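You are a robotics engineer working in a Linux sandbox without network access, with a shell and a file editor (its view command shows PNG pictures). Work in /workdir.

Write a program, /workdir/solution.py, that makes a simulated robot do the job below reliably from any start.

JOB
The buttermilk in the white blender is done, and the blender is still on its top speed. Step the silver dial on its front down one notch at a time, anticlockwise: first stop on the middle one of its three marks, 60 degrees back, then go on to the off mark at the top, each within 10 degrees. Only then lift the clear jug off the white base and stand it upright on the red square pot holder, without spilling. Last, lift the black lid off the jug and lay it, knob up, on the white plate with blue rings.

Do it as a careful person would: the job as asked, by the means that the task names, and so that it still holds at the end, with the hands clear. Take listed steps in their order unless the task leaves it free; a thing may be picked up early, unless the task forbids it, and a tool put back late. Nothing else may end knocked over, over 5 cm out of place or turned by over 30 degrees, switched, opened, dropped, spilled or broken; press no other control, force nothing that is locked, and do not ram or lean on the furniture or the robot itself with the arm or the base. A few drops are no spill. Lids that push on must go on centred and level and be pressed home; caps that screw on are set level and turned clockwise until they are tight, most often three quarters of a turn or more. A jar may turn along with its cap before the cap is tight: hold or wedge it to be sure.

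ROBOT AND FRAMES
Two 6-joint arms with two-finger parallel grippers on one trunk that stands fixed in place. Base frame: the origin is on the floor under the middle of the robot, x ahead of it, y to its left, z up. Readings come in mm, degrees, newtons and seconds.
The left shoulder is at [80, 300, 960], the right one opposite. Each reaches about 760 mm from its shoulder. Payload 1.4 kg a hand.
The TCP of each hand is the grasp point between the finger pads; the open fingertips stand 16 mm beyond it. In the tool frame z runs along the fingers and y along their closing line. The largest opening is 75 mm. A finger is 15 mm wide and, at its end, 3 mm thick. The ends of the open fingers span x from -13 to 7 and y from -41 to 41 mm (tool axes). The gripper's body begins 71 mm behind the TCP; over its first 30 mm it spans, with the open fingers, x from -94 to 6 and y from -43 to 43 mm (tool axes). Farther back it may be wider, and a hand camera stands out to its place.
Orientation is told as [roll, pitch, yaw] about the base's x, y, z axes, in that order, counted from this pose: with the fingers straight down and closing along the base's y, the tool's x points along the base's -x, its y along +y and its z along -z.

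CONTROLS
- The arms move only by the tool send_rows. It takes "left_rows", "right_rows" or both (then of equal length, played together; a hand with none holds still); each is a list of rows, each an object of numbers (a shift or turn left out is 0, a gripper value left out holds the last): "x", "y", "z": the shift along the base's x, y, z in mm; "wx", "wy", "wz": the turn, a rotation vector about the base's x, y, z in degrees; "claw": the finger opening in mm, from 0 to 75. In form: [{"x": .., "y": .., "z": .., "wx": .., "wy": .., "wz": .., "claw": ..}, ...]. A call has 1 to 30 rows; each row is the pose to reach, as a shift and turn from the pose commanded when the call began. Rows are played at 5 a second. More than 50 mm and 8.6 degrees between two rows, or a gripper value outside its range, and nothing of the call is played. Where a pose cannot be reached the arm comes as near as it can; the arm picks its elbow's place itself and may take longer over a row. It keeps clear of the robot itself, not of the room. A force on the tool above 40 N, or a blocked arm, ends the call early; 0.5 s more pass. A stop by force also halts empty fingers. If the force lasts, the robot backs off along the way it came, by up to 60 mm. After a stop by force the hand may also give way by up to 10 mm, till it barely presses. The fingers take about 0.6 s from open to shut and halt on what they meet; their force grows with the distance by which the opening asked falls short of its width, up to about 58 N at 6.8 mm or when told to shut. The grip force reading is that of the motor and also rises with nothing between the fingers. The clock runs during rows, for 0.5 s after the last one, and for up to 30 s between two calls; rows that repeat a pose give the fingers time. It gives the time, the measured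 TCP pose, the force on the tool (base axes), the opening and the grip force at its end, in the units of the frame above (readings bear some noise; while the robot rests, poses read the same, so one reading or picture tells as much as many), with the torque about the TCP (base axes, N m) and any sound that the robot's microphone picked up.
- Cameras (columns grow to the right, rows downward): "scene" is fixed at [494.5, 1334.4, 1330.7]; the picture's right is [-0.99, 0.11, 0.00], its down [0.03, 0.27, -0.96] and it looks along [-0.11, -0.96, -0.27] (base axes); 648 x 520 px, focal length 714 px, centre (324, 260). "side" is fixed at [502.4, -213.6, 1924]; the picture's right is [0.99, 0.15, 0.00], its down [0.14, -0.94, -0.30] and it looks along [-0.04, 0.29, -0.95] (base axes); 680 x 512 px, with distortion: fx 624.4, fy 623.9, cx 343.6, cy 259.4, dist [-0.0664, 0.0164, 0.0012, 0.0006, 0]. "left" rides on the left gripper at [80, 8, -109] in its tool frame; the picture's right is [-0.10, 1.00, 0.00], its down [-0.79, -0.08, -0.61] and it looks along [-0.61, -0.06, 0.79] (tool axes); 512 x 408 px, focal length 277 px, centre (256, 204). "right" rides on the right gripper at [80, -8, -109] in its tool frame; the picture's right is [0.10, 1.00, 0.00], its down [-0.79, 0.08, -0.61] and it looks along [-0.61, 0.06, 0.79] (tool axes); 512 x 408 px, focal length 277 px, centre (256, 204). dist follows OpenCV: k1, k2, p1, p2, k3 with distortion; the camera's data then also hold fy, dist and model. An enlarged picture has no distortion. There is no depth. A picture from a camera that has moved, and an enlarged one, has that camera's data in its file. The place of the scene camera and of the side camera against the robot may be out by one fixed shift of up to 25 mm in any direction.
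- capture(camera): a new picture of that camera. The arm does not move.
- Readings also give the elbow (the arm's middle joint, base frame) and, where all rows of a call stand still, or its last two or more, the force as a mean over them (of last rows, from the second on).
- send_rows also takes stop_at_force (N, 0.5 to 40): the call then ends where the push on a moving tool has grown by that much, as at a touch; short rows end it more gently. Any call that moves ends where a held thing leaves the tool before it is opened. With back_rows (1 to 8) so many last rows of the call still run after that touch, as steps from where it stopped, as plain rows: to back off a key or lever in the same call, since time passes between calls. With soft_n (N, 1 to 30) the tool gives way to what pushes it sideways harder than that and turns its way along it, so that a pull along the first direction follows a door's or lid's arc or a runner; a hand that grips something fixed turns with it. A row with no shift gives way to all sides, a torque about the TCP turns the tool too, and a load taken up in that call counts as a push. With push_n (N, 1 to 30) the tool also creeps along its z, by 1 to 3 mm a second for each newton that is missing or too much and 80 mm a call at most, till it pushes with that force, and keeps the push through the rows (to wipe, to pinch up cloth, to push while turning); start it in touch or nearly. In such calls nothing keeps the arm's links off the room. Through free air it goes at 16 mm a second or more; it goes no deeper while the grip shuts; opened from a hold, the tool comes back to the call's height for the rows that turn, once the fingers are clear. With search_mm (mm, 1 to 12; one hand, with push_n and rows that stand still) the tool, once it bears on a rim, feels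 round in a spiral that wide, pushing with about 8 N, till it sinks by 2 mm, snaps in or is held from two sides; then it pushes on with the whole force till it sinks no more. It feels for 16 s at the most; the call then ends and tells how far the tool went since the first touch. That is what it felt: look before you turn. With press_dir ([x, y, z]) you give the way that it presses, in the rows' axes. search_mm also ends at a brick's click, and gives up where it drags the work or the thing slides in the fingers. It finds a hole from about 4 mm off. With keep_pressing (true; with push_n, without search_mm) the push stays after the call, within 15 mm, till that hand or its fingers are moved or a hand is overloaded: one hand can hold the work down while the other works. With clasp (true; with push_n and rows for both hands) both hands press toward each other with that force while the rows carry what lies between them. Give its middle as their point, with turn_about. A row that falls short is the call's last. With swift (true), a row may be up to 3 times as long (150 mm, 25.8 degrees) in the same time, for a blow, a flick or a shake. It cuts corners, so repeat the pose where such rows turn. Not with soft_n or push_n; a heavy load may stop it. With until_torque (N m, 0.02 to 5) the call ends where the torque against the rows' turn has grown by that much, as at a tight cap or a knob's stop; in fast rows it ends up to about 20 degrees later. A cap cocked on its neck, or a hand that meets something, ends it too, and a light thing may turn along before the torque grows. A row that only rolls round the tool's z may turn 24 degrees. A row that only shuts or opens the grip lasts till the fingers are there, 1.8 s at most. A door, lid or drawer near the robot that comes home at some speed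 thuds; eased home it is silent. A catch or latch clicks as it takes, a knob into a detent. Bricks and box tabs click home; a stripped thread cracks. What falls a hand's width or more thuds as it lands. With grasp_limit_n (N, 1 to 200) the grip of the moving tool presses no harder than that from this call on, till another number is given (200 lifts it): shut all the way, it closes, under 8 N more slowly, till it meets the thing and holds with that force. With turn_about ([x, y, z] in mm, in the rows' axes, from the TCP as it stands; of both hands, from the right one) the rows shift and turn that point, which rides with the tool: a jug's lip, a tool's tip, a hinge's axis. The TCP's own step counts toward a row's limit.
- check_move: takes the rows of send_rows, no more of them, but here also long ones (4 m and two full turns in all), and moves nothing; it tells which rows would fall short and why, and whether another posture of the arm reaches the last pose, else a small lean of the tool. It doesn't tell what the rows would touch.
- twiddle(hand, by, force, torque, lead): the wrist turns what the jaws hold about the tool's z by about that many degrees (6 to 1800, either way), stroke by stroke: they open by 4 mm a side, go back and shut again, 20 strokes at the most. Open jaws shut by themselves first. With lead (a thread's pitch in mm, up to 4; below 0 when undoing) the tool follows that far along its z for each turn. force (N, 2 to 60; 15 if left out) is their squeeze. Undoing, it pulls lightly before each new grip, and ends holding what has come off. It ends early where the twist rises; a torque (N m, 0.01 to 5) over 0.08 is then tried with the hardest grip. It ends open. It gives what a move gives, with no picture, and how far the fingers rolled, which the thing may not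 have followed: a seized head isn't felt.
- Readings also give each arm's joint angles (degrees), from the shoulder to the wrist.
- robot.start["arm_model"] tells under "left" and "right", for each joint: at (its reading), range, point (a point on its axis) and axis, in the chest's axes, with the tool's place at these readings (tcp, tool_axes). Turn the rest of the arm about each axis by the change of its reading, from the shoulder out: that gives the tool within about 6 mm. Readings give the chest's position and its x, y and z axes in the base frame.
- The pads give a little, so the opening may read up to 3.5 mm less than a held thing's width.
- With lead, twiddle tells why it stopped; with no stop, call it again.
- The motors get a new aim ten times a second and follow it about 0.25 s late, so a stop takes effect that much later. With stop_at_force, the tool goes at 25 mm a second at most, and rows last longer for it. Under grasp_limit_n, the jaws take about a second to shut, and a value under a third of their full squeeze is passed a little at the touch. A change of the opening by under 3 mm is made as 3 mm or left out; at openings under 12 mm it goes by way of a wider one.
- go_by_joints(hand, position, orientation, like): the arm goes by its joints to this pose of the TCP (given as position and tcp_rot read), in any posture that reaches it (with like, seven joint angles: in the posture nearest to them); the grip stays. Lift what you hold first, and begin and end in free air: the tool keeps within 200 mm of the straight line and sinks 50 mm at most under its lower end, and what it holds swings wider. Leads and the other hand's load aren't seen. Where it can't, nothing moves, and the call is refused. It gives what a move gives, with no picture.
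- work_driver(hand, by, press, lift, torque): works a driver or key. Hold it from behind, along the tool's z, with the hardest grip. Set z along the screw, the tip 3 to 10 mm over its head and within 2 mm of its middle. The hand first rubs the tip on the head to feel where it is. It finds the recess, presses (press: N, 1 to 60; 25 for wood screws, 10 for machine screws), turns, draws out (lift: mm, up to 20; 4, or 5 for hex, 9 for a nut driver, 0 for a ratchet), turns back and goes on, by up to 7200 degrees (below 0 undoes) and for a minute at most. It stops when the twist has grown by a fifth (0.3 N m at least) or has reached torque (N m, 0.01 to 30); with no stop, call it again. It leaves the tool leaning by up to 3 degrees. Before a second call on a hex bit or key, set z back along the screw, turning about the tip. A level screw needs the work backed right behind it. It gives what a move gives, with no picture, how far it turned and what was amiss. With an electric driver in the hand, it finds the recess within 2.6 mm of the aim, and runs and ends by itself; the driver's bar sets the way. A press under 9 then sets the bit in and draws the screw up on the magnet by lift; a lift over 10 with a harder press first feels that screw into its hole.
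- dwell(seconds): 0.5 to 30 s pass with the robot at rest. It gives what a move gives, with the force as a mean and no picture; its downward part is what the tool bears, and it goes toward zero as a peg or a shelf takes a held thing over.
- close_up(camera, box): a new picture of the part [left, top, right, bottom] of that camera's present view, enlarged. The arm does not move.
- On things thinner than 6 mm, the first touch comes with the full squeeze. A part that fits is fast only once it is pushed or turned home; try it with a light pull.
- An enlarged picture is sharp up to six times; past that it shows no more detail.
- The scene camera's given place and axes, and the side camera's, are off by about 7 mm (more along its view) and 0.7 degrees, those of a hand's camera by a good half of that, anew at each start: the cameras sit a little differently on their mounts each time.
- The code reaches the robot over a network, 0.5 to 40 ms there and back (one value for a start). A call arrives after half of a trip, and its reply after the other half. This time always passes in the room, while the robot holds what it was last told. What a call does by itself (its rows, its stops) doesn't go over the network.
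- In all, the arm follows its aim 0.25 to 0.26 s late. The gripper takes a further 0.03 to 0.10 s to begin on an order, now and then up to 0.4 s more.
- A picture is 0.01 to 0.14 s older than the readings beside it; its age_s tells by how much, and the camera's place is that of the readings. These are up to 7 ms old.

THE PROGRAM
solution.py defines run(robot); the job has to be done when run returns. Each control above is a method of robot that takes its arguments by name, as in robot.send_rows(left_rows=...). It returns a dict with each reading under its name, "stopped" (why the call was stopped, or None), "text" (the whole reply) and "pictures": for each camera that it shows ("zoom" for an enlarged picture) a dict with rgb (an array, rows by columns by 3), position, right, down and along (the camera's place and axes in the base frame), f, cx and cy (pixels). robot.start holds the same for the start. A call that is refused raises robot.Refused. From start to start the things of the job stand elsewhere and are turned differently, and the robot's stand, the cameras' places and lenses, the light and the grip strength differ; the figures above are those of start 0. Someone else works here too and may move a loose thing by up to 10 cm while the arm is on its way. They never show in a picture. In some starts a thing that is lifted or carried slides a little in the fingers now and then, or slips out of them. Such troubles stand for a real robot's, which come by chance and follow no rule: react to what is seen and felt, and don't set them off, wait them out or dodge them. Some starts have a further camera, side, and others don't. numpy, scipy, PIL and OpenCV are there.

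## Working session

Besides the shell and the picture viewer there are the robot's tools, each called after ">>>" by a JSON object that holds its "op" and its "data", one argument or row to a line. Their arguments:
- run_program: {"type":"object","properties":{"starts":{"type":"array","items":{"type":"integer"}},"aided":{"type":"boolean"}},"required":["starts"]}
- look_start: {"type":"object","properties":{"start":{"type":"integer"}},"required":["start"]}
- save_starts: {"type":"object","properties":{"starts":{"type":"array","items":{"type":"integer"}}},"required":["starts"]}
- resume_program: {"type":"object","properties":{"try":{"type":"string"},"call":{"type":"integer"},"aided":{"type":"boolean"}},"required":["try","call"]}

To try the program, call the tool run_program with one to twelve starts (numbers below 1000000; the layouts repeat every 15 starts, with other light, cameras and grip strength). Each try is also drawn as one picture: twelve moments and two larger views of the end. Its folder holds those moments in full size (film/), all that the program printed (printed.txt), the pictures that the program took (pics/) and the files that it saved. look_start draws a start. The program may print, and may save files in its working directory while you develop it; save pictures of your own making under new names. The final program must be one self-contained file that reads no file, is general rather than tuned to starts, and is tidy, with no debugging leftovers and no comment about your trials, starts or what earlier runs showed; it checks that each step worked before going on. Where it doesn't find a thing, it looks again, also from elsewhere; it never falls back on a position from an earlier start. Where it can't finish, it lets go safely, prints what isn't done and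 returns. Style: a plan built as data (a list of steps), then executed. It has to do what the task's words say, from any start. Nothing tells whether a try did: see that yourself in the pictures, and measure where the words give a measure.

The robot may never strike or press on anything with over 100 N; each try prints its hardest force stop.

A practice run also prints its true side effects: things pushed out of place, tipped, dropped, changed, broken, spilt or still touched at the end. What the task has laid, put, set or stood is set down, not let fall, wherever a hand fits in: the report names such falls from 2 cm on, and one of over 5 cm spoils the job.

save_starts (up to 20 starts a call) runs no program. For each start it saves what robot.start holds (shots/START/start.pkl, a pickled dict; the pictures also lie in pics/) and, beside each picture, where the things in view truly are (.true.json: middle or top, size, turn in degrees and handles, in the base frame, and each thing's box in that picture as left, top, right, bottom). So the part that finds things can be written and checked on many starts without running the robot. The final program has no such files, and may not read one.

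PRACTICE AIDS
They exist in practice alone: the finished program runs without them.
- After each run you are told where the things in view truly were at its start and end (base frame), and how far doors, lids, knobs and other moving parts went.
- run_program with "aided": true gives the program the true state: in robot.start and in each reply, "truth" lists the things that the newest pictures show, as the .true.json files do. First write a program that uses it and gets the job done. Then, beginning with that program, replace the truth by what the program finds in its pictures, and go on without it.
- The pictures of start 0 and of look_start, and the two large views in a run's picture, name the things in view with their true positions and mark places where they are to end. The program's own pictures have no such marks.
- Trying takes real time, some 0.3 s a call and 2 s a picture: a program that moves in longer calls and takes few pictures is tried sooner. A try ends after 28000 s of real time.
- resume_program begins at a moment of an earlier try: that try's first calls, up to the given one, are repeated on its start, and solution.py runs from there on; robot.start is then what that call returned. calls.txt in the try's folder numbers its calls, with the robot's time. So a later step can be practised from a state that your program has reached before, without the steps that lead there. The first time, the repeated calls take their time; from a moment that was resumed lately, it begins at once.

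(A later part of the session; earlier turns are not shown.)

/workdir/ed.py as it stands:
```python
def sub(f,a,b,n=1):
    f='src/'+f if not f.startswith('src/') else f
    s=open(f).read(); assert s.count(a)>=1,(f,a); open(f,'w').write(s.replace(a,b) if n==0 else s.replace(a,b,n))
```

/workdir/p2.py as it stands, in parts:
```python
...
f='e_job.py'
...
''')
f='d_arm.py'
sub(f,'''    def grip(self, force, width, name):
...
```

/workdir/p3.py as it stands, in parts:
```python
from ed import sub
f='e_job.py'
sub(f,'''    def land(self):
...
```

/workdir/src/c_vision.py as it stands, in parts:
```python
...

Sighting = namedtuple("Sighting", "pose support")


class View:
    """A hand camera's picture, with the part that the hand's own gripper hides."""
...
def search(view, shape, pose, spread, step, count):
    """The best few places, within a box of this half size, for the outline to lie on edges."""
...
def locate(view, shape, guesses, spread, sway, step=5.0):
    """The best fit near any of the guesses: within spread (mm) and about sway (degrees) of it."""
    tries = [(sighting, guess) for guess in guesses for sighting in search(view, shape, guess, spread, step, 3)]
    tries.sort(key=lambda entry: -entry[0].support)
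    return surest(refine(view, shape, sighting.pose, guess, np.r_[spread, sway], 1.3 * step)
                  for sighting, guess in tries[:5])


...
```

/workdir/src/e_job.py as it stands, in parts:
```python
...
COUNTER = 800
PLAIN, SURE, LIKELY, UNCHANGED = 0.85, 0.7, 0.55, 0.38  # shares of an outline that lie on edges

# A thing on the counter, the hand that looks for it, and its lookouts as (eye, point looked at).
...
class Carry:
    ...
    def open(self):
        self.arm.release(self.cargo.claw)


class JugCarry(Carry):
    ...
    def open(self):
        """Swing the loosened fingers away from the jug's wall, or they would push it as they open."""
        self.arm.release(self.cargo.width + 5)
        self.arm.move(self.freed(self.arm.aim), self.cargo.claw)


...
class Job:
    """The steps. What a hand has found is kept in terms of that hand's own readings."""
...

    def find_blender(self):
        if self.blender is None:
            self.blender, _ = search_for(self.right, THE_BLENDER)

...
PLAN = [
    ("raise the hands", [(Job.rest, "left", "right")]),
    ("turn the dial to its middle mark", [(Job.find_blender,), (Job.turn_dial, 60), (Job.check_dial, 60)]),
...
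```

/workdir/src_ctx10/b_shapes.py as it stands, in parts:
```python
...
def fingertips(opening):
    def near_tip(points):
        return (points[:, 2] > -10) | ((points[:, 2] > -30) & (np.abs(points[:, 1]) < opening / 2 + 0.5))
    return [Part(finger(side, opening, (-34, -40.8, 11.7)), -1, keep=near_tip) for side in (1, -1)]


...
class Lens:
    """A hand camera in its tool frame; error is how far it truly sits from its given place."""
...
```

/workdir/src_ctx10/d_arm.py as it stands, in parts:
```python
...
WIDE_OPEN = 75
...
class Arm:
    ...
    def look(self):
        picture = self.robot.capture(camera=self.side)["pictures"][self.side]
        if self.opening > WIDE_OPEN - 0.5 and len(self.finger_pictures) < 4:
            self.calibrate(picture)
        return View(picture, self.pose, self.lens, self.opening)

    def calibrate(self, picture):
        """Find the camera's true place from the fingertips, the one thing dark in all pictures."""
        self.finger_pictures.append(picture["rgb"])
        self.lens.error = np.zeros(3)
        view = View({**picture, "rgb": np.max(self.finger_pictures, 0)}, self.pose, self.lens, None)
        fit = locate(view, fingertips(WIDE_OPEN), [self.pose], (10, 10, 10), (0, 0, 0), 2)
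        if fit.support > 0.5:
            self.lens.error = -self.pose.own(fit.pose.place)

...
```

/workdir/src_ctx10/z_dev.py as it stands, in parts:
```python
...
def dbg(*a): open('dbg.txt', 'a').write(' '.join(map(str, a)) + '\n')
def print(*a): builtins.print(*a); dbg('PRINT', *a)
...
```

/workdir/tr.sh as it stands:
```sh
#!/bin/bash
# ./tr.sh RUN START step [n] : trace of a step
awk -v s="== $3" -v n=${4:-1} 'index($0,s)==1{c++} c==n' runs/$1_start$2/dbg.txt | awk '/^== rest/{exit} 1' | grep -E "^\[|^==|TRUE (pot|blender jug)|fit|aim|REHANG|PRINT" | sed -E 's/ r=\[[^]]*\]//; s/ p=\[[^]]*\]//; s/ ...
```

View /workdir/runs/052_start83/film.png

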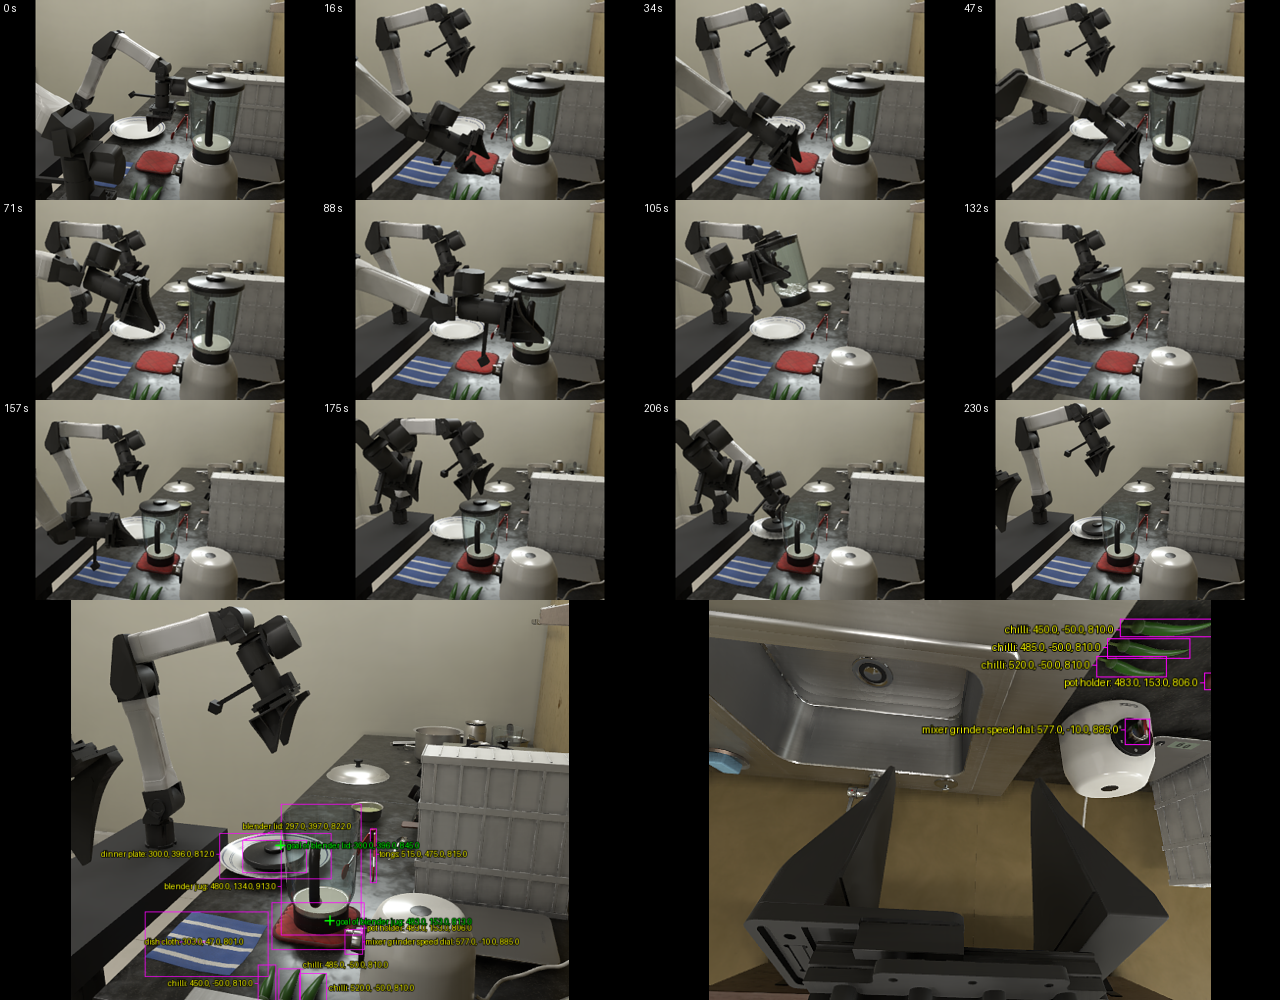

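```bash
cd /workdir && awk '/== watch_over/{c++} c==1' runs/052_start83/dbg.txt | head -16 | cut -c1-200; python3 fv.py 052 83 POT_HOLDER:1,POT_HOLDER:2,POT_HOLDER:4 3 0.8
```

```text
== watch_over pot holder
[44] t=53.9 go_by_joints left p=[321.6, 274.2, 1040.0] r=[-0.2, -40.5, -42.5] F=[0.8, -1.1, 1.0] w=75.0 g=0.2 q=[ -6.9 -20.8 112.4  59.4  60.4 -41.6]
[45] t=54.9 dwell 
[46] t=54.9 capture left
    fit TIPS 0.74 at [ 321.6  278.3 1054.2] moved [ 0.   4.3 14.3] rot [ 7.  -3.2 12.8] 1.1s
    fit POT_HOLDER 0.99 at [474.3 148.8 795.3] moved  rot [-0.3 -1.7 -2.8] 15.0s
[47] t=63.6 go_by_joints left p=[321.8, 277.6, 1035.2] r=[0.8, -38.6, -42.7] F=[-1.5, 1.5, 0.6] w=75.0 g=0.1 q=[ -6.2 -20.3 112.6  59.5  62.6 -41.6]
[48] t=64.6 dwell 
[49] t=64.6 close_up left
    fit POT_HOLDER 1.00 at [471.8 147.3 795.4] moved [-2.5 -1.5  0.1] rot [-0.  -1.1 -3. ] 0.4s
== relate_to_blender
[50] t=64.6 capture left
    fit TIPS 0.81 at [ 322.4  280.8 1038. ] moved [0.6 3.2 2.8] rot [ 0.4 -2.8  3.2] 0.5s
    fit BLENDER 0.78 at [668.9 -23.9 806.7] moved  rot [ 0.8 -0.7 -2.9] 16.9s
== find_jug
[51] t=71.3 send_rows right p=[538.3, -127.6, 1062.5] r=[-6.6, -66.8, 6.2] F=[-1.9, -0.5, -3.6] w=35.0 g=0.1 q=[ 27.3  10.3  97.9   7.5 115.8   9. ]
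```

View /workdir/v/a.png

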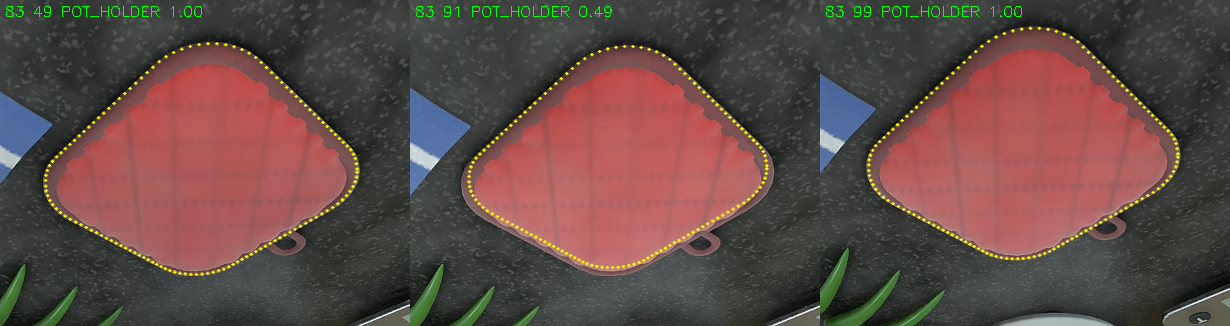

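```bash
cd /workdir && cat > m23.py <<'E'
import glob,re,sys
import numpy as np
np.set_printoptions(precision=1,suppress=True,linewidth=200)
for d in sorted(glob.glob('runs/*_start*')):
    if d[5:8] not in sys.argv[1].split(','): continue
    h=None; F={'left':[],'right':[]}
    for l in open(d+'/dbg.txt'):
        m=re.search(r'capture (\w+)',l)
        if m: h=m[1]
        m=re.search(r'fit TIPS (\S+) .* rot \[(.*)\]',l)
        if m: F[h].append((float(m[1]),np.array(m[2].split(),float)))
    for h,fs in F.items():
        if fs and (np.abs(fs[0][1]-fs[-1][1]).max()>1.5 or min(f[0] for f in fs)<.75): print(d,h,[(s,e) for s,e in fs])
E
python3 m23.py 032,037,044,045,046,050,051,052 | sed 's/array//g'
```

```text
runs/032_start52 left [(0.74, ([3.2, 0.7, 0.2])), (0.91, ([2.7, 0.8, 0.7])), (1.0, ([2.7, 0.9, 0.6]))]
runs/032_start57 left [(0.66, ([  6.3,   0.2, -10.2])), (0.87, ([ 0.8,  1.9, -0.8])), (0.99, ([ 1.2,  2. , -1.1]))]
runs/037_start72 left [(0.68, ([-1.1,  0.1,  4.9])), (0.88, ([-1. ,  0.3,  4.6])), (1.0, ([-0.9, -0.2,  4.8]))]
runs/037_start73 left [(0.7, ([-1.3, -1.9,  2.4])), (0.89, ([-1.3, -2.2,  2.9])), (1.0, ([-1.4, -2. ,  3. ]))]
runs/044_start57 left [(0.68, ([ 1.1,  2.2, -1.1])), (0.84, ([ 0.6,  2. , -0.7])), (1.0, ([ 1.2,  2.3, -0.8]))]
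runs/045_start73 left [(0.74, ([-1. , -2. ,  2.7])), (0.89, ([-1.3, -1.9,  3.1])), (1.0, ([-1.6, -2.1,  3.1]))]
runs/046_start73 left [(0.7, ([-1.2, -1.9,  2.4])), (0.89, ([-1.5, -2. ,  2.8])), (1.0, ([-1.7, -2.1,  3.2]))]
runs/050_start23 left [(0.74, ([-1. , -1.4, -2.1])), (0.85, ([-0.9, -1.5, -2.2])), (1.0, ([-1. , -0.9, -2.1]))]
runs/050_start57 left [(0.68, ([ 0.9,  1.7, -0.9])), (0.85, ([ 0.8,  1.8, -0.3])), (1.0, ([ 1.1,  2. , -0.9]))]
runs/050_start73 left [(0.68, ([-1.2, -2.2,  2.4])), (0.88, ([-1.1, -1.8,  2.6])), (1.0, ([-1.8, -2.3,  3. ]))]
runs/051_start81 left [(0.72, ([-2.3, -0.4,  3.6])), (1.0, ([-1.8,  0. ,  3.6])), (1.0, ([-2.2, -0.6,  3.7]))]
runs/052_start83 left [(0.74, ([ 7. , -3.2, 12.8])), (0.81, ([ 0.4, -2.8,  3.2])), (0.97, ([ 0.6, -3. ,  3.2]))]
runs/052_start87 left [(0.64, ([ 11.1,  -5.3, -10.7])), (0.89, ([ 2.9, -2.1,  3.6])), (1.0, ([ 3.5, -2. ,  3.4]))]
```

```bash
cd /workdir && sed -i 's/if fs and (np.abs.*): print(d,h,.*/if fs: print(h,[s for s,e in fs])/' m23.py && python3 m23.py 032,037,051,052 | grep right | sort | awk '{printf "%s%s ", $2,$3}'; echo; ./tr.sh 052 93 lift | cut -c1-190 | head -90
```

```text
[0.89,1.0] [0.89] [0.93,0.99] [0.94,1.0] [0.98,1.0, [0.98,1.0] [0.98,1.0] [0.99,1.0] [0.99,1.0] [0.99,1.0] [1.0,1.0] [1.0,1.0] [1.0,1.0] [1.0,1.0] [1.0,1.0] [1.0,1.0] [1.0,1.0] [1.0,1.0] [1.0,1.0] [1.0,1.0] [1.0,1.0] [1.0,1.0] [1.0,1.0] [1.0,1.0] [1.0,1.0] [1.0,1.0] [1.0,1.0] [1.0,1.0] [1.0,1.0] [1.0,1.0] [1.0,1.0] [1.0,1.0] [1.0,1.0] [1.0,1.0] [1.0,1.0] [1.0,1.0] [1.0,1.0] [1.0,1.0] [1.0,1.0] [1.0,1.0] [1.0,1.0] [1.0] [1.0] [1.0] 

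== lift
[74] t=91.8 J w=14.3 g=52.7 q=[  9.2  34.7  82.2 -21.4  97.7   0.4] foot=[ 655.6 -115.5  937.4] aim [ 654.4 -116.4  934.3] lag [1.2 0.9 3.1] rake [ 0. -0.  0.]
[75] t=92.6 J w=14.3 g=53.6 q=[  8.9  34.7  82.2 -21.5  97.3   1.1] foot=[ 655.9 -115.5  939.6] aim [ 654.4 -116.4  934.3] lag [1.5 1.  5.4] rake [ 0. -0.  0.]
[76] t=93.5 J w=14.3 g=53.1 q=[  9.   31.4  92.7 -35.7  97.4   1.1] foot=[ 654.4 -114.9  943. ] aim [ 654.4 -116.4  955.5] lag [  0.    1.6 -12.5] rake [ 0.3 -9.6  0.1]
[77] t=94.5 J w=14.3 g=52.7 q=[  9.2  28.2 101.5 -50.2  97.6  -0.1] foot=[ 653.5 -116.8  962.2] aim [ 654.4 -116.4  976.8] lag [ -0.9  -0.4 -14.5] rake [  0.5 -19.1   0.3]
[78] t=95.3 J w=14.6 g=53.3 q=[  9.2  26.3 102.  -51.9  97.5  -0.9] foot=[ 654.4 -118.1  983.7] aim [ 654.4 -116.4  998. ] lag [  0.   -1.7 -14.3] rake [  0.6 -22.    0.3]
[79] t=96.2 J w=14.3 g=52.7 q=[  9.2  24.8 100.4 -50.1  97.3  -1. ] foot=[ 655.4 -117.7 1004.8] aim [ 654.4 -116.4 1019.3] lag [  1.   -1.3 -14.5] rake [  0.6 -22.    0.3]
[80] t=96.2 capture right
    fit HELD_JUG 0.46 at [ 636.  -226.1 1124.8] moved [-1.8 -1.3  4.5] rot [ -0.9 -16.2  11.5] 0.6s
[81] t=98.1 J w=14.3 g=52.8 q=[ 12.8  21.7 102.4 -50.5 101.8  -2.1] foot=[ 643.7  -95.5 1020.7] aim [ 640.9  -98.3 1020.7] lag [2.8 2.7 0. ] rake [ -0.2 -22.    0.3]
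[82] t=98.9 J w=14.3 g=53.2 q=[ 16.8  19.9 105.4 -51.1 107.6  -3.9] foot=[ 628.8  -76.5 1014.7] aim [ 627.5  -80.1 1022.1] lag [ 1.3  3.6 -7.4] rake [ -0.9 -22.    0.3]
[83] t=99.8 J w=14.3 g=53.2 q=[ 20.5  18.3 107.3 -52.1 113.   -5.7] foot=[ 616.4  -59.9 1017.2] aim [ 614.1  -62.  1023.6] lag [ 2.3  2.1 -6.4] rake [ -1.7 -21.9   0.3]
[84] t=100.7 J w=25.2 g=2.2 q=[ 24.9  16.8 109.  -54.1 119.3  -8.1] foot=[ 602.2  -40.7 1022.3]
[85] t=102.2 dwell  aim [ 600.7  -43.8 1025. ] lag [ 2.8  1.8 -1.6] rake [ -2.5 -21.9   0.3]
[86] t=103.1 J w=13.9 g=53.2 q=[ 29.1  16.6 109.5 -54.8 125.3 -10.2] foot=[ 589.6  -22.4 1020.7] aim [ 587.3  -25.6 1026.5] lag [ 2.3  3.3 -5.8] rake [ -3.2 -21.8   0.3]
[87] t=104.0 J w=13.9 g=53.3 q=[ 33.4  16.3 110.  -56.6 130.6 -13.1] foot=[ 574.8   -4.  1021.5] aim [ 573.8   -7.5 1027.9] lag [ 0.9  3.5 -6.4] rake [ -4.  -21.6   0.3]
[88] t=104.9 J w=13.9 g=53.0 q=[ 37.6  16.1 110.  -58.5 136.5 -15.8] foot=[ 558.7   13.2 1024.4] aim [ 560.4   10.7 1029.4] lag [-1.7  2.5 -5. ] rake [ -4.7 -21.5   0.3]
[89] t=105.8 J w=13.9 g=52.9 q=[ 41.8  16.5 109.5 -62.6 142.2 -20.3] foot=[ 544.5   28.7 1033.3] aim [ 547.    28.8 1030.8] lag [-2.5 -0.2  2.5] rake [ -5.5 -21.3   0.3]
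[90] t=106.7 J w=13.9 g=52.9 q=[ 45.9  18.6 107.6 -66.7 147.4 -25.9] foot=[ 531.1   45.7 1032.3] aim [ 533.6   47.  1032.2] lag [-2.5 -1.3  0. ] rake [ -6.2 -21.1   0.3]
[91] t=107.6 J w=13.9 g=53.4 q=[ 49.9  21.5 104.8 -73.  152.2 -32.5] foot=[ 518.    65.  1035.9] aim [ 520.2   65.1 1033.7] lag [-2.1 -0.1  2.2] rake [ -7.  -20.9   0.3]
== set_down
[92] t=107.6 close_up left
    fit POT_HOLDER 0.99 at [505.3  63.8 779.9] moved [-0.1  0.1  0. ] rot [0.6 2.6 2. ] 0.4s
[93] t=108.9 J w=13.9 g=53.1 q=[ 49.5  22.1 105.5 -72.8 153.4 -29.2] foot=[ 520.3   67.7 1028.3] aim [ 520.2   65.1 1009.9] lag [ 0.1  2.6 18.4] rake [ -6.3 -19.    0.3]
[94] t=109.8 J w=13.9 g=52.9 q=[ 49.   23.8 107.  -72.  154.2 -25.7] foot=[ 521.8   67.9 1001.7] aim [520.2  65.1 986.2] lag [ 1.7  2.8 15.5] rake [ -5.7 -17.1   0.3]
[95] t=110.7 J w=13.9 g=52.5 q=[ 48.3  24.6 109.  -69.1 154.6 -20.7] foot=[521.3  66.3 976.1] aim [520.2  65.1 962.4] lag [ 1.1  1.2 13.7] rake [ -5.1 -15.2   0.2]
[96] t=111.7 J w=13.9 g=52.5 q=[ 48.4  27.5 110.8 -72.5 154.6 -20.6] foot=[520.1  65.9 946.9] aim [520.2  65.1 938.6] lag [-0.1  0.7  8.3] rake [ -5.1 -15.2   0.2]
[97] t=112.7 J w=13.9 g=53.2 q=[ 47.8  28.8 111.8 -71.2 154.6 -16.1] foot=[521.6  68.4 930.5] aim [520.2  65.1 914.9] lag [ 1.4  3.3 15.6] rake [ -4.4 -13.3   0.2]
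[98] t=113.7 dwell 
[99] t=113.7 capture right
    fit HELD_JUG 0.55 at [ 485.4  -29.5 1042.1] moved [ 5.9  4.1 -2.1] rot [  3.4  -6.8 -12.8] 0.7s
[100] t=113.7 close_up left
    fit COLLAR 0.89 at [469.8  78.6 920.9] moved [-43.2  12.9  -0.9] rot [  4.5   1.7 -10.2] 0.8s
    fit COLLAR 0.90 at [469.9  78.5 920.6] moved [-27.2   7.8  -5.5] rot [  4.7   1.9 -10.3] 1.2s
    fit COLLAR 0.88 at [469.8  78.6 921.2] moved [-59.6  18.2   1.4] rot [  4.3   1.4 -10.2] 0.8s
    fit COLLAR 0.90 at [470.   78.3 920.3] moved [-11.9   3.  -12.5] rot [  4.9   2.1 -10.3] 0.6s
    fit COLLAR 0.78 at [471.3  76.5 927.4] moved [-74.5  21.4   7.2] rot [ -2.2  -4.8 -11.4] 0.6s
    fit POT_HOLDER 0.98 at [504.8  63.7 779.9] moved [-0.4 -0.1  0. ] rot [0.6 2.6 1.6] 0.4s
    REHANG lean [ 8.7 12.   0. ] |15| place [503.1  80.7 929.2] tcp in jug [  25.7 -111.5  114.5] pivot [-24.5  17.1   2. ]
[101] t=119.0 J w=13.9 g=53.0 q=[ 46.1  32.7 111.7 -72.7 154.1 -15.2] foot=[515.1  70.8 899.7] aim [515.4  73.1 895.9] lag [-0.3 -2.4  3.8] rake [ -4.4 -13.3   0.2]
[102] t=120.1 J w=13.9 g=52.7 q=[ 44.4  36.  110.9 -73.6 152.4 -13.9] foot=[527.4  65.3 879.4] aim [529.1  68.9 878.3] lag [-1.7 -3.6  1.1] rake [ -4.4 -13.3   0.2]
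[103] t=121.0 J w=13.9 g=52.9 q=[ 42.1  38.1 108.7 -69.9 150.5  -9.6] foot=[542.9  62.7 868.2] aim [542.7  64.6 860.6] lag [ 0.2 -1.8  7.6] rake [ -3.8 -11.4   0.2]
[104] t=122.1 dwell 
[105] t=122.1 capture right
    fit HELD_JUG 0.55 at [519.5 -61.  984.2] moved [ -3.2 -10.1  -0.6] rot [ -1.1  -3.2 -13.5] 1.2s
[106] t=122.1 close_up left
    fit COLLAR 0.74 at [506.3  59.5 858.5] moved [-1.4 -1.9  0.4] rot [  4.5   5.1 -11.5] 1.1s
    fit COLLAR 0.74 at [505.3  60.8 859.4] moved [11.4 -5.1 -6.6] rot [  4.5   5.  -11.7] 0.8s
    fit COLLAR 0.72 at [511.9  52.  857.1] moved [-10.4  -4.5   4.9] rot [  0.3   2.2 -11.5] 0.6s
    fit COLLAR 0.50 at [464.8  83.6 879.3] moved [-16.5  13.7   3.4] rot [  3.1  16.3 -10.9] 0.8s
    fit COLLAR 0.61 at [520.   46.3 850.8] moved [-17.5  -5.1   2.2] rot [  2.5   2.1 -11.3] 0.6s
    fit POT_HOLDER 0.98 at [505.   63.3 779.9] moved [ 0.1 -0.4 -0. ] rot [0.6 2.6 1.8] 1.0s
    REHANG lean [ 8.3 13.4  0. ] |16| place [541.2  63.6 868.4] tcp in jug [  25.7 -111.5  114.5] pivot [-27.   16.3   1.2]
[107] t=126.5 J w=13.9 g=53.0 q=[ 42.2  39.8 108.4 -70.2 150.5  -9.6] foot=[540.1  63.7 854.6] aim [541.5  66.8 851.9] lag [-1.4 -3.1  2.7] rake [ -3.8 -11.4   0.2]
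[108] t=127.4 J w=13.9 g=52.8 q=[ 42.1  40.5 108.1 -69.6 150.3  -7.6] foot=[541.1  68.  850.7] aim [542.6  68.3 843.2] lag [-1.5 -0.4  7.5] rake [ -3.5 -10.5   0.2]
[109] t=128.3 J w=13.9 g=52.5 q=[ 42.   41.9 108.1 -69.8 150.1  -7.5] foot=[540.1  66.3 837.8] aim [543.2  67.7 834.5] lag [-3.1 -1.5  3.2] rake [ -3.5 -10.6   0.2]
[110] t=129.1 J w=13.9 g=52.9 q=[ 42.   43.3 108.  -70.7 150.   -7.4] foot=[539.9  66.1 828.4] aim [544.4  68.  825.9] lag [-4.4 -1.9  2.6] rake [ -3.6 -10.7   0.2]
[111] t=129.9 J w=13.9 g=53.4 q=[ 40.8  43.5 106.  -62.8 149.6  -1.3] foot=[545.2  67.8 820.9] aim [545.6  68.3 817.2] lag [-0.4 -0.5  3.7] rake [-2.3 -7.   0.1]
[112] t=130.8 J w=13.9 g=52.9 q=[ 39.7  43.6 104.3 -53.3 148.3   5.1] foot=[543.5  67.2 807. ] aim [544.1  67.8 808.5] lag [-0.6 -0.6 -1.5] rake [-1.1 -3.3  0.1]
[113] t=131.6 J w=13.9 g=52.9 q=[ 38.7  43.6 102.1 -46.9 147.3  10.8] foot=[549.7  72.1 809.1] aim [543.5  67.6 799.9] lag [6.1 4.5 9.3] rake [-0. -0.  0.]
[114] t=132.3 J w=13.9 g=52.9 q=[ 38.7  43.6 102.4 -47.4 147.3  10.8] foot=[548.9  72.3 808.5] aim [539.9  64.9 791.2] lag [ 9.   7.4 17.3] rake [-0. -0.  0.]
[115] t=133.1 J w=13.9 g=52.7 q=[ 38.7  43.6 103.8 -49.7 147.1  11. ] foot=[548.2  71.9 808.4] aim [536.6  62.1 782.5] lag [11.6  9.7 25.8] rake [-0. -0.  0.]
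[116] t=134.2 dwell 
[117] t=134.2 capture right
    fit HELD_JUG 0.56 at [552.5 -50.2 913.4] moved [4.4 3.9 0. ] rot [  7.1   6.1 -15. ] 0.9s
[118] t=134.2 close_up left
    fit COLLAR 0.85 at [511.8  72.6 804.3] moved [-1.2  5.7  0.4] rot [  9.3  13.  -11.6] 0.4s
    fit COLLAR 0.86 at [511.9  72.5 804.2] moved [11.3  2.2 -6.5] rot [  9.2  13.1 -11.9] 0.5s
    fit COLLAR 0.87 at [513.9  70.4 801.4] moved [-12.5   7.5   3.9] rot [  9.9  13.7 -11.3] 0.3s
    fit COLLAR 0.53 at [514.7  68.8 801.3] moved [ 25.   -4.3 -15.9] rot [  8.8  17.7 -11.4] 0.2s
    fit COLLAR 0.71 at [516.9  68.2 796.3] moved [-24.1   9.8   1.3] rot [ 12.9  12.  -11.1] 0.2s
    fit POT_HOLDER 0.97 at [510.8  66.9 779.7] moved [ 5.8  3.6 -0.2] rot [0.6 2.6 2.8] 0.4s
    REHANG lean [10.6 10.   0. ] |15| place [550.3  72.1 809.1] tcp in jug [  25.7 -111.5  114.5] pivot [-19.1  20.1  12.6]
[119] t=137.2 J w=13.9 g=53.5 q=[ 38.9  44.   99.2 -42.7 147.1   8.8] foot=[550.4  71.  806. ] aim [550.3  72.1 799.1] lag [ 0.1 -1.1  6.8] rake [-0. -0.  0.]
[120] t=138.1 send_rows right w=14.3 g=12.5 q=[ 38.9  44.   99.2 -42.7 147.    9. ] foot=[550.5  71.9 806.4]
    REHANG lean [7.8 7.4 0. ] |11| place [561.8  73.9 809.7] tcp in jug [  25.7 -111.5  114.5] pivot [-14.2  15.    8.6]
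[121] t=138.9 J w=14.3 g=12.3 q=[ 39.3  43.9 101.4 -46.2 147.4   9.6] foot=[559.   76.5 810.3] aim [550.3  72.1 799.1] lag [ 8.6  4.4 11.2] rake [-0. -0.  0.]
    REHANG lean [5.  4.7 0. ] |7| place [561.1  68.6 804. ] tcp in jug [  25.7 -111.5  114.5] pivot [-9.2  9.8  5.1]
[122] t=139.7 J w=14.3 g=12.6 q=[ 40.1  43.7 101.4 -45.5 148.8   9.6] foot=[557.2  71.1 803.9] aim [550.3  72.1 799.1] lag [ 6.9 -0.9  4.8] rake [-0. -0.  0.]
    REHANG lean [2.2 2.1 0. ] |3| place [562.6  66.3 801.6] tcp in jug [  25.7 -111.5  114.5] pivot [-4.1  4.3  2. ]
[123] t=140.5 J w=14.3 g=12.1 q=[ 41.   43.2 101.2 -44.1 150.    9.9] foot=[557.4  69.8 803. ] aim [550.3  72.1 799.1] lag [ 7.1 -2.3  3.9] rake [-0. -0.  0.]
[124] t=141.4 send_rows right w=13.9 g=53.1 q=[ 41.1  43.2 101.2 -44.1 150.2   9.8] foot=[556.5  69.8 802.5]
[125] t=142.5 dwell 
[126] t=142.5 capture right
    fit HELD_JUG 0.46 at [542.1 -42.1 916.2] moved [ 3.4 -2.9 -2.6] rot [  2.2   6.9 -14.6] 0.9s
[127] t=142.5 close_up left
    fit COLLAR 0.89 at [520.4  72.7 796.2] moved [1.8 3.3 3.2] rot [  7.5  13.4 -12.4] 1.0s
    fit COLLAR 0.89 at [518.7  74.5 798.7] moved [14.   0.2 -1.8] rot [  6.8  12.8 -12.6] 1.3s
    fit COLLAR 0.90 at [520.5  72.7 796.4] moved [-13.4   8.7   2.3] rot [  7.5  13.  -12.1] 0.9s
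```

```bash
cd /workdir && python3 - <<'E'
from ed import sub
sub('d_arm.py','''        self.lens.error = np.zeros(3)
        view = View({**picture, "rgb": np.max(self.finger_pictures, 0)}, self.pose, self.lens, None)
        fit = locate(view, fingertips(WIDE_OPEN), [self.pose], (10, 10, 10), (0, 0, 0), 2)
        if fit.support > 0.5:
''','''        view = View({**picture, "rgb": np.max(self.finger_pictures, 0)}, self.pose, Lens(picture, self.pose), None)
        fit = locate(view, fingertips(WIDE_OPEN), [self.pose], (10, 10, 10), (0, 0, 0), 2)
        if fit.support > PLAIN:
''')
sub('e_job.py','''PLAIN, SURE, LIKELY, UNCHANGED = 0.85, 0.7, 0.55, 0.38  # shares of an outline that lie on edges
''','')
sub('c_vision.py','''Sighting = namedtuple("Sighting", "pose support")
''','''# support is the share of an outline that lies on edges of the picture.
Sighting = namedtuple("Sighting", "pose support")
PLAIN, SURE, LIKELY, UNCHANGED = 0.85, 0.7, 0.55, 0.38
''')
sub('e_job.py','''    def find_blender(self):
''','''    def calibrate(self):
        """Show each camera its open fingers against another background."""
        for arm in self.arms.values():
            arm.look()

    def find_blender(self):
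''')
sub('e_job.py','''("raise the hands", [(Job.rest, "left", "right")]),''','''("raise the hands", [(Job.rest, "left", "right"), (Job.calibrate,)]),''')
E
./tr.sh 052 93 lift | cut -c1-190 | tail -n +91 | grep -v "fit COLLAR" | head -40; ./build.sh dev
```

```text
    fit POT_HOLDER 0.97 at [512.4  67.  779.6] moved [ 1.7  0.1 -0.1] rot [0.6 2.6 3. ] 0.3s
    REHANG lean [8.2 9.5 0. ] |13| place [543.1  82.4 810. ] tcp in jug [  25.7 -111.5  114.5] pivot [-18.4  15.8   8.3]
[128] t=146.2 J w=13.9 g=52.9 q=[ 40.8  43.5 100.8 -44.  150.    9.3] foot=[545.   80.9 809.3] aim [543.1  82.4 800. ] lag [ 1.8 -1.5  9.3] rake [-0. -0.  0.]
[129] t=147.1 send_rows right w=14.3 g=12.5 q=[ 40.8  43.5 100.7 -44.  149.6   9.2] foot=[545.2  81.3 809.5]
    REHANG lean [6.1 7.1 0. ] |9| place [550.2  78.1 807.6] tcp in jug [  25.7 -111.5  114.5] pivot [-13.9  11.9   5.8]
[130] t=147.9 J w=14.3 g=12.3 q=[ 41.1  43.4 100.8 -44.  149.6   9.3] foot=[548.2  80.4 807.8] aim [543.1  82.4 800. ] lag [ 5.  -2.1  7.9] rake [-0. -0.  0.]
    REHANG lean [4.  4.7 0. ] |6| place [552.6  76.4 805.6] tcp in jug [  25.7 -111.5  114.5] pivot [-9.2  7.9  3.5]
[131] t=148.6 J w=14.3 g=12.5 q=[ 41.7  43.3 100.8 -43.6 150.9   9.9] foot=[550.7  79.2 806.4] aim [543.1  82.4 800. ] lag [ 7.6 -3.2  6.5] rake [-0. -0.  0.]
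    REHANG lean [2.  2.3 0. ] |3| place [555.2  74.7 804. ] tcp in jug [  25.7 -111.5  114.5] pivot [-4.5  3.9  1.5]
[132] t=149.4 J w=14.3 g=12.3 q=[ 42.5  43.1 100.8 -43.1 151.8  10.1] foot=[550.5  78.4 804.3] aim [543.1  82.4 800. ] lag [ 7.4 -4.1  4.3] rake [-0. -0.  0.]
[133] t=150.3 send_rows right w=13.9 g=52.8 q=[ 42.5  43.1 100.8 -42.9 151.9  10.3] foot=[550.3  78.3 803.8]
[134] t=151.4 dwell 
[135] t=151.4 capture right
    fit HELD_JUG 0.25 at [527.2 -29.3 920.8] moved [-4.3  1.8  1.3] rot [ -0.5   6.9 -14. ] 0.5s
    fit HELD_JUG 0.64 at [542.8 -28.5 920.5] moved  rot [ 5.2 15.6 -4.6] 3.8s
    REHANG lean [ 5.8 15.4  0. ] |16| place [520.   91.  803.5] tcp in jug [  14.1 -118.3  117. ] pivot [-31.1  11.7   3.7]
[136] t=151.4 close_up left
    fit POT_HOLDER 0.97 at [513.6  67.  779.6] moved [ 1.1 -0.  -0.1] rot [0.6 2.6 3.3] 0.3s
    REHANG lean [7.8 8.4 0. ] |12| place [534.5  94.7 809.1] tcp in jug [  14.1 -118.3  117. ] pivot [-16.6  15.4   9.3]
== release
[137] t=158.0 J w=13.9 g=53.0 q=[ 42.1  43.1 100.6 -42.5 151.5  10.6] foot=[537.2  93.1 810.5] aim [534.5  94.7 809.1] lag [ 2.7 -1.6  1.4] rake [-0. -0.  0.]
[138] t=158.8 J w=13.9 g=52.8 q=[ 41.9  43.2  99.1 -40.2 150.7   9.2] foot=[536.3  91.4 808.1] aim [537.2  93.1 810.5] lag [-0.9 -1.7 -2.4] rake [-0. -0.  0.]
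[139] t=160.1 send_rows right w=21.1 g=0.2 q=[ 41.9  43.2  99.1 -40.2 150.4   9.2] foot=[536.   91.6 807.8]
[140] t=161.2 send_rows right w=35.0 g=0.2 q=[ 38.9  39.9 107.9 -48.7 132.8   4.9] foot=[504.7  86.6 802.4]
[141] t=163.2 send_rows right w=35.0 g=0.1 q=[ 49.   27.5 126.2 -53.  142.1   6.7]
[142] t=166.1 send_rows right w=0.0 g=10.3 q=[ 49.   27.2 126.6 -53.7 142.1   7. ]
== check_placed jug
[143] t=166.1 close_up left
    fit POT_HOLDER 0.97 at [514.   68.4 779.6] moved [ 0.4  1.4 -0. ] rot [0.6 2.6 3.8] 0.2s
1270 solution.py
```

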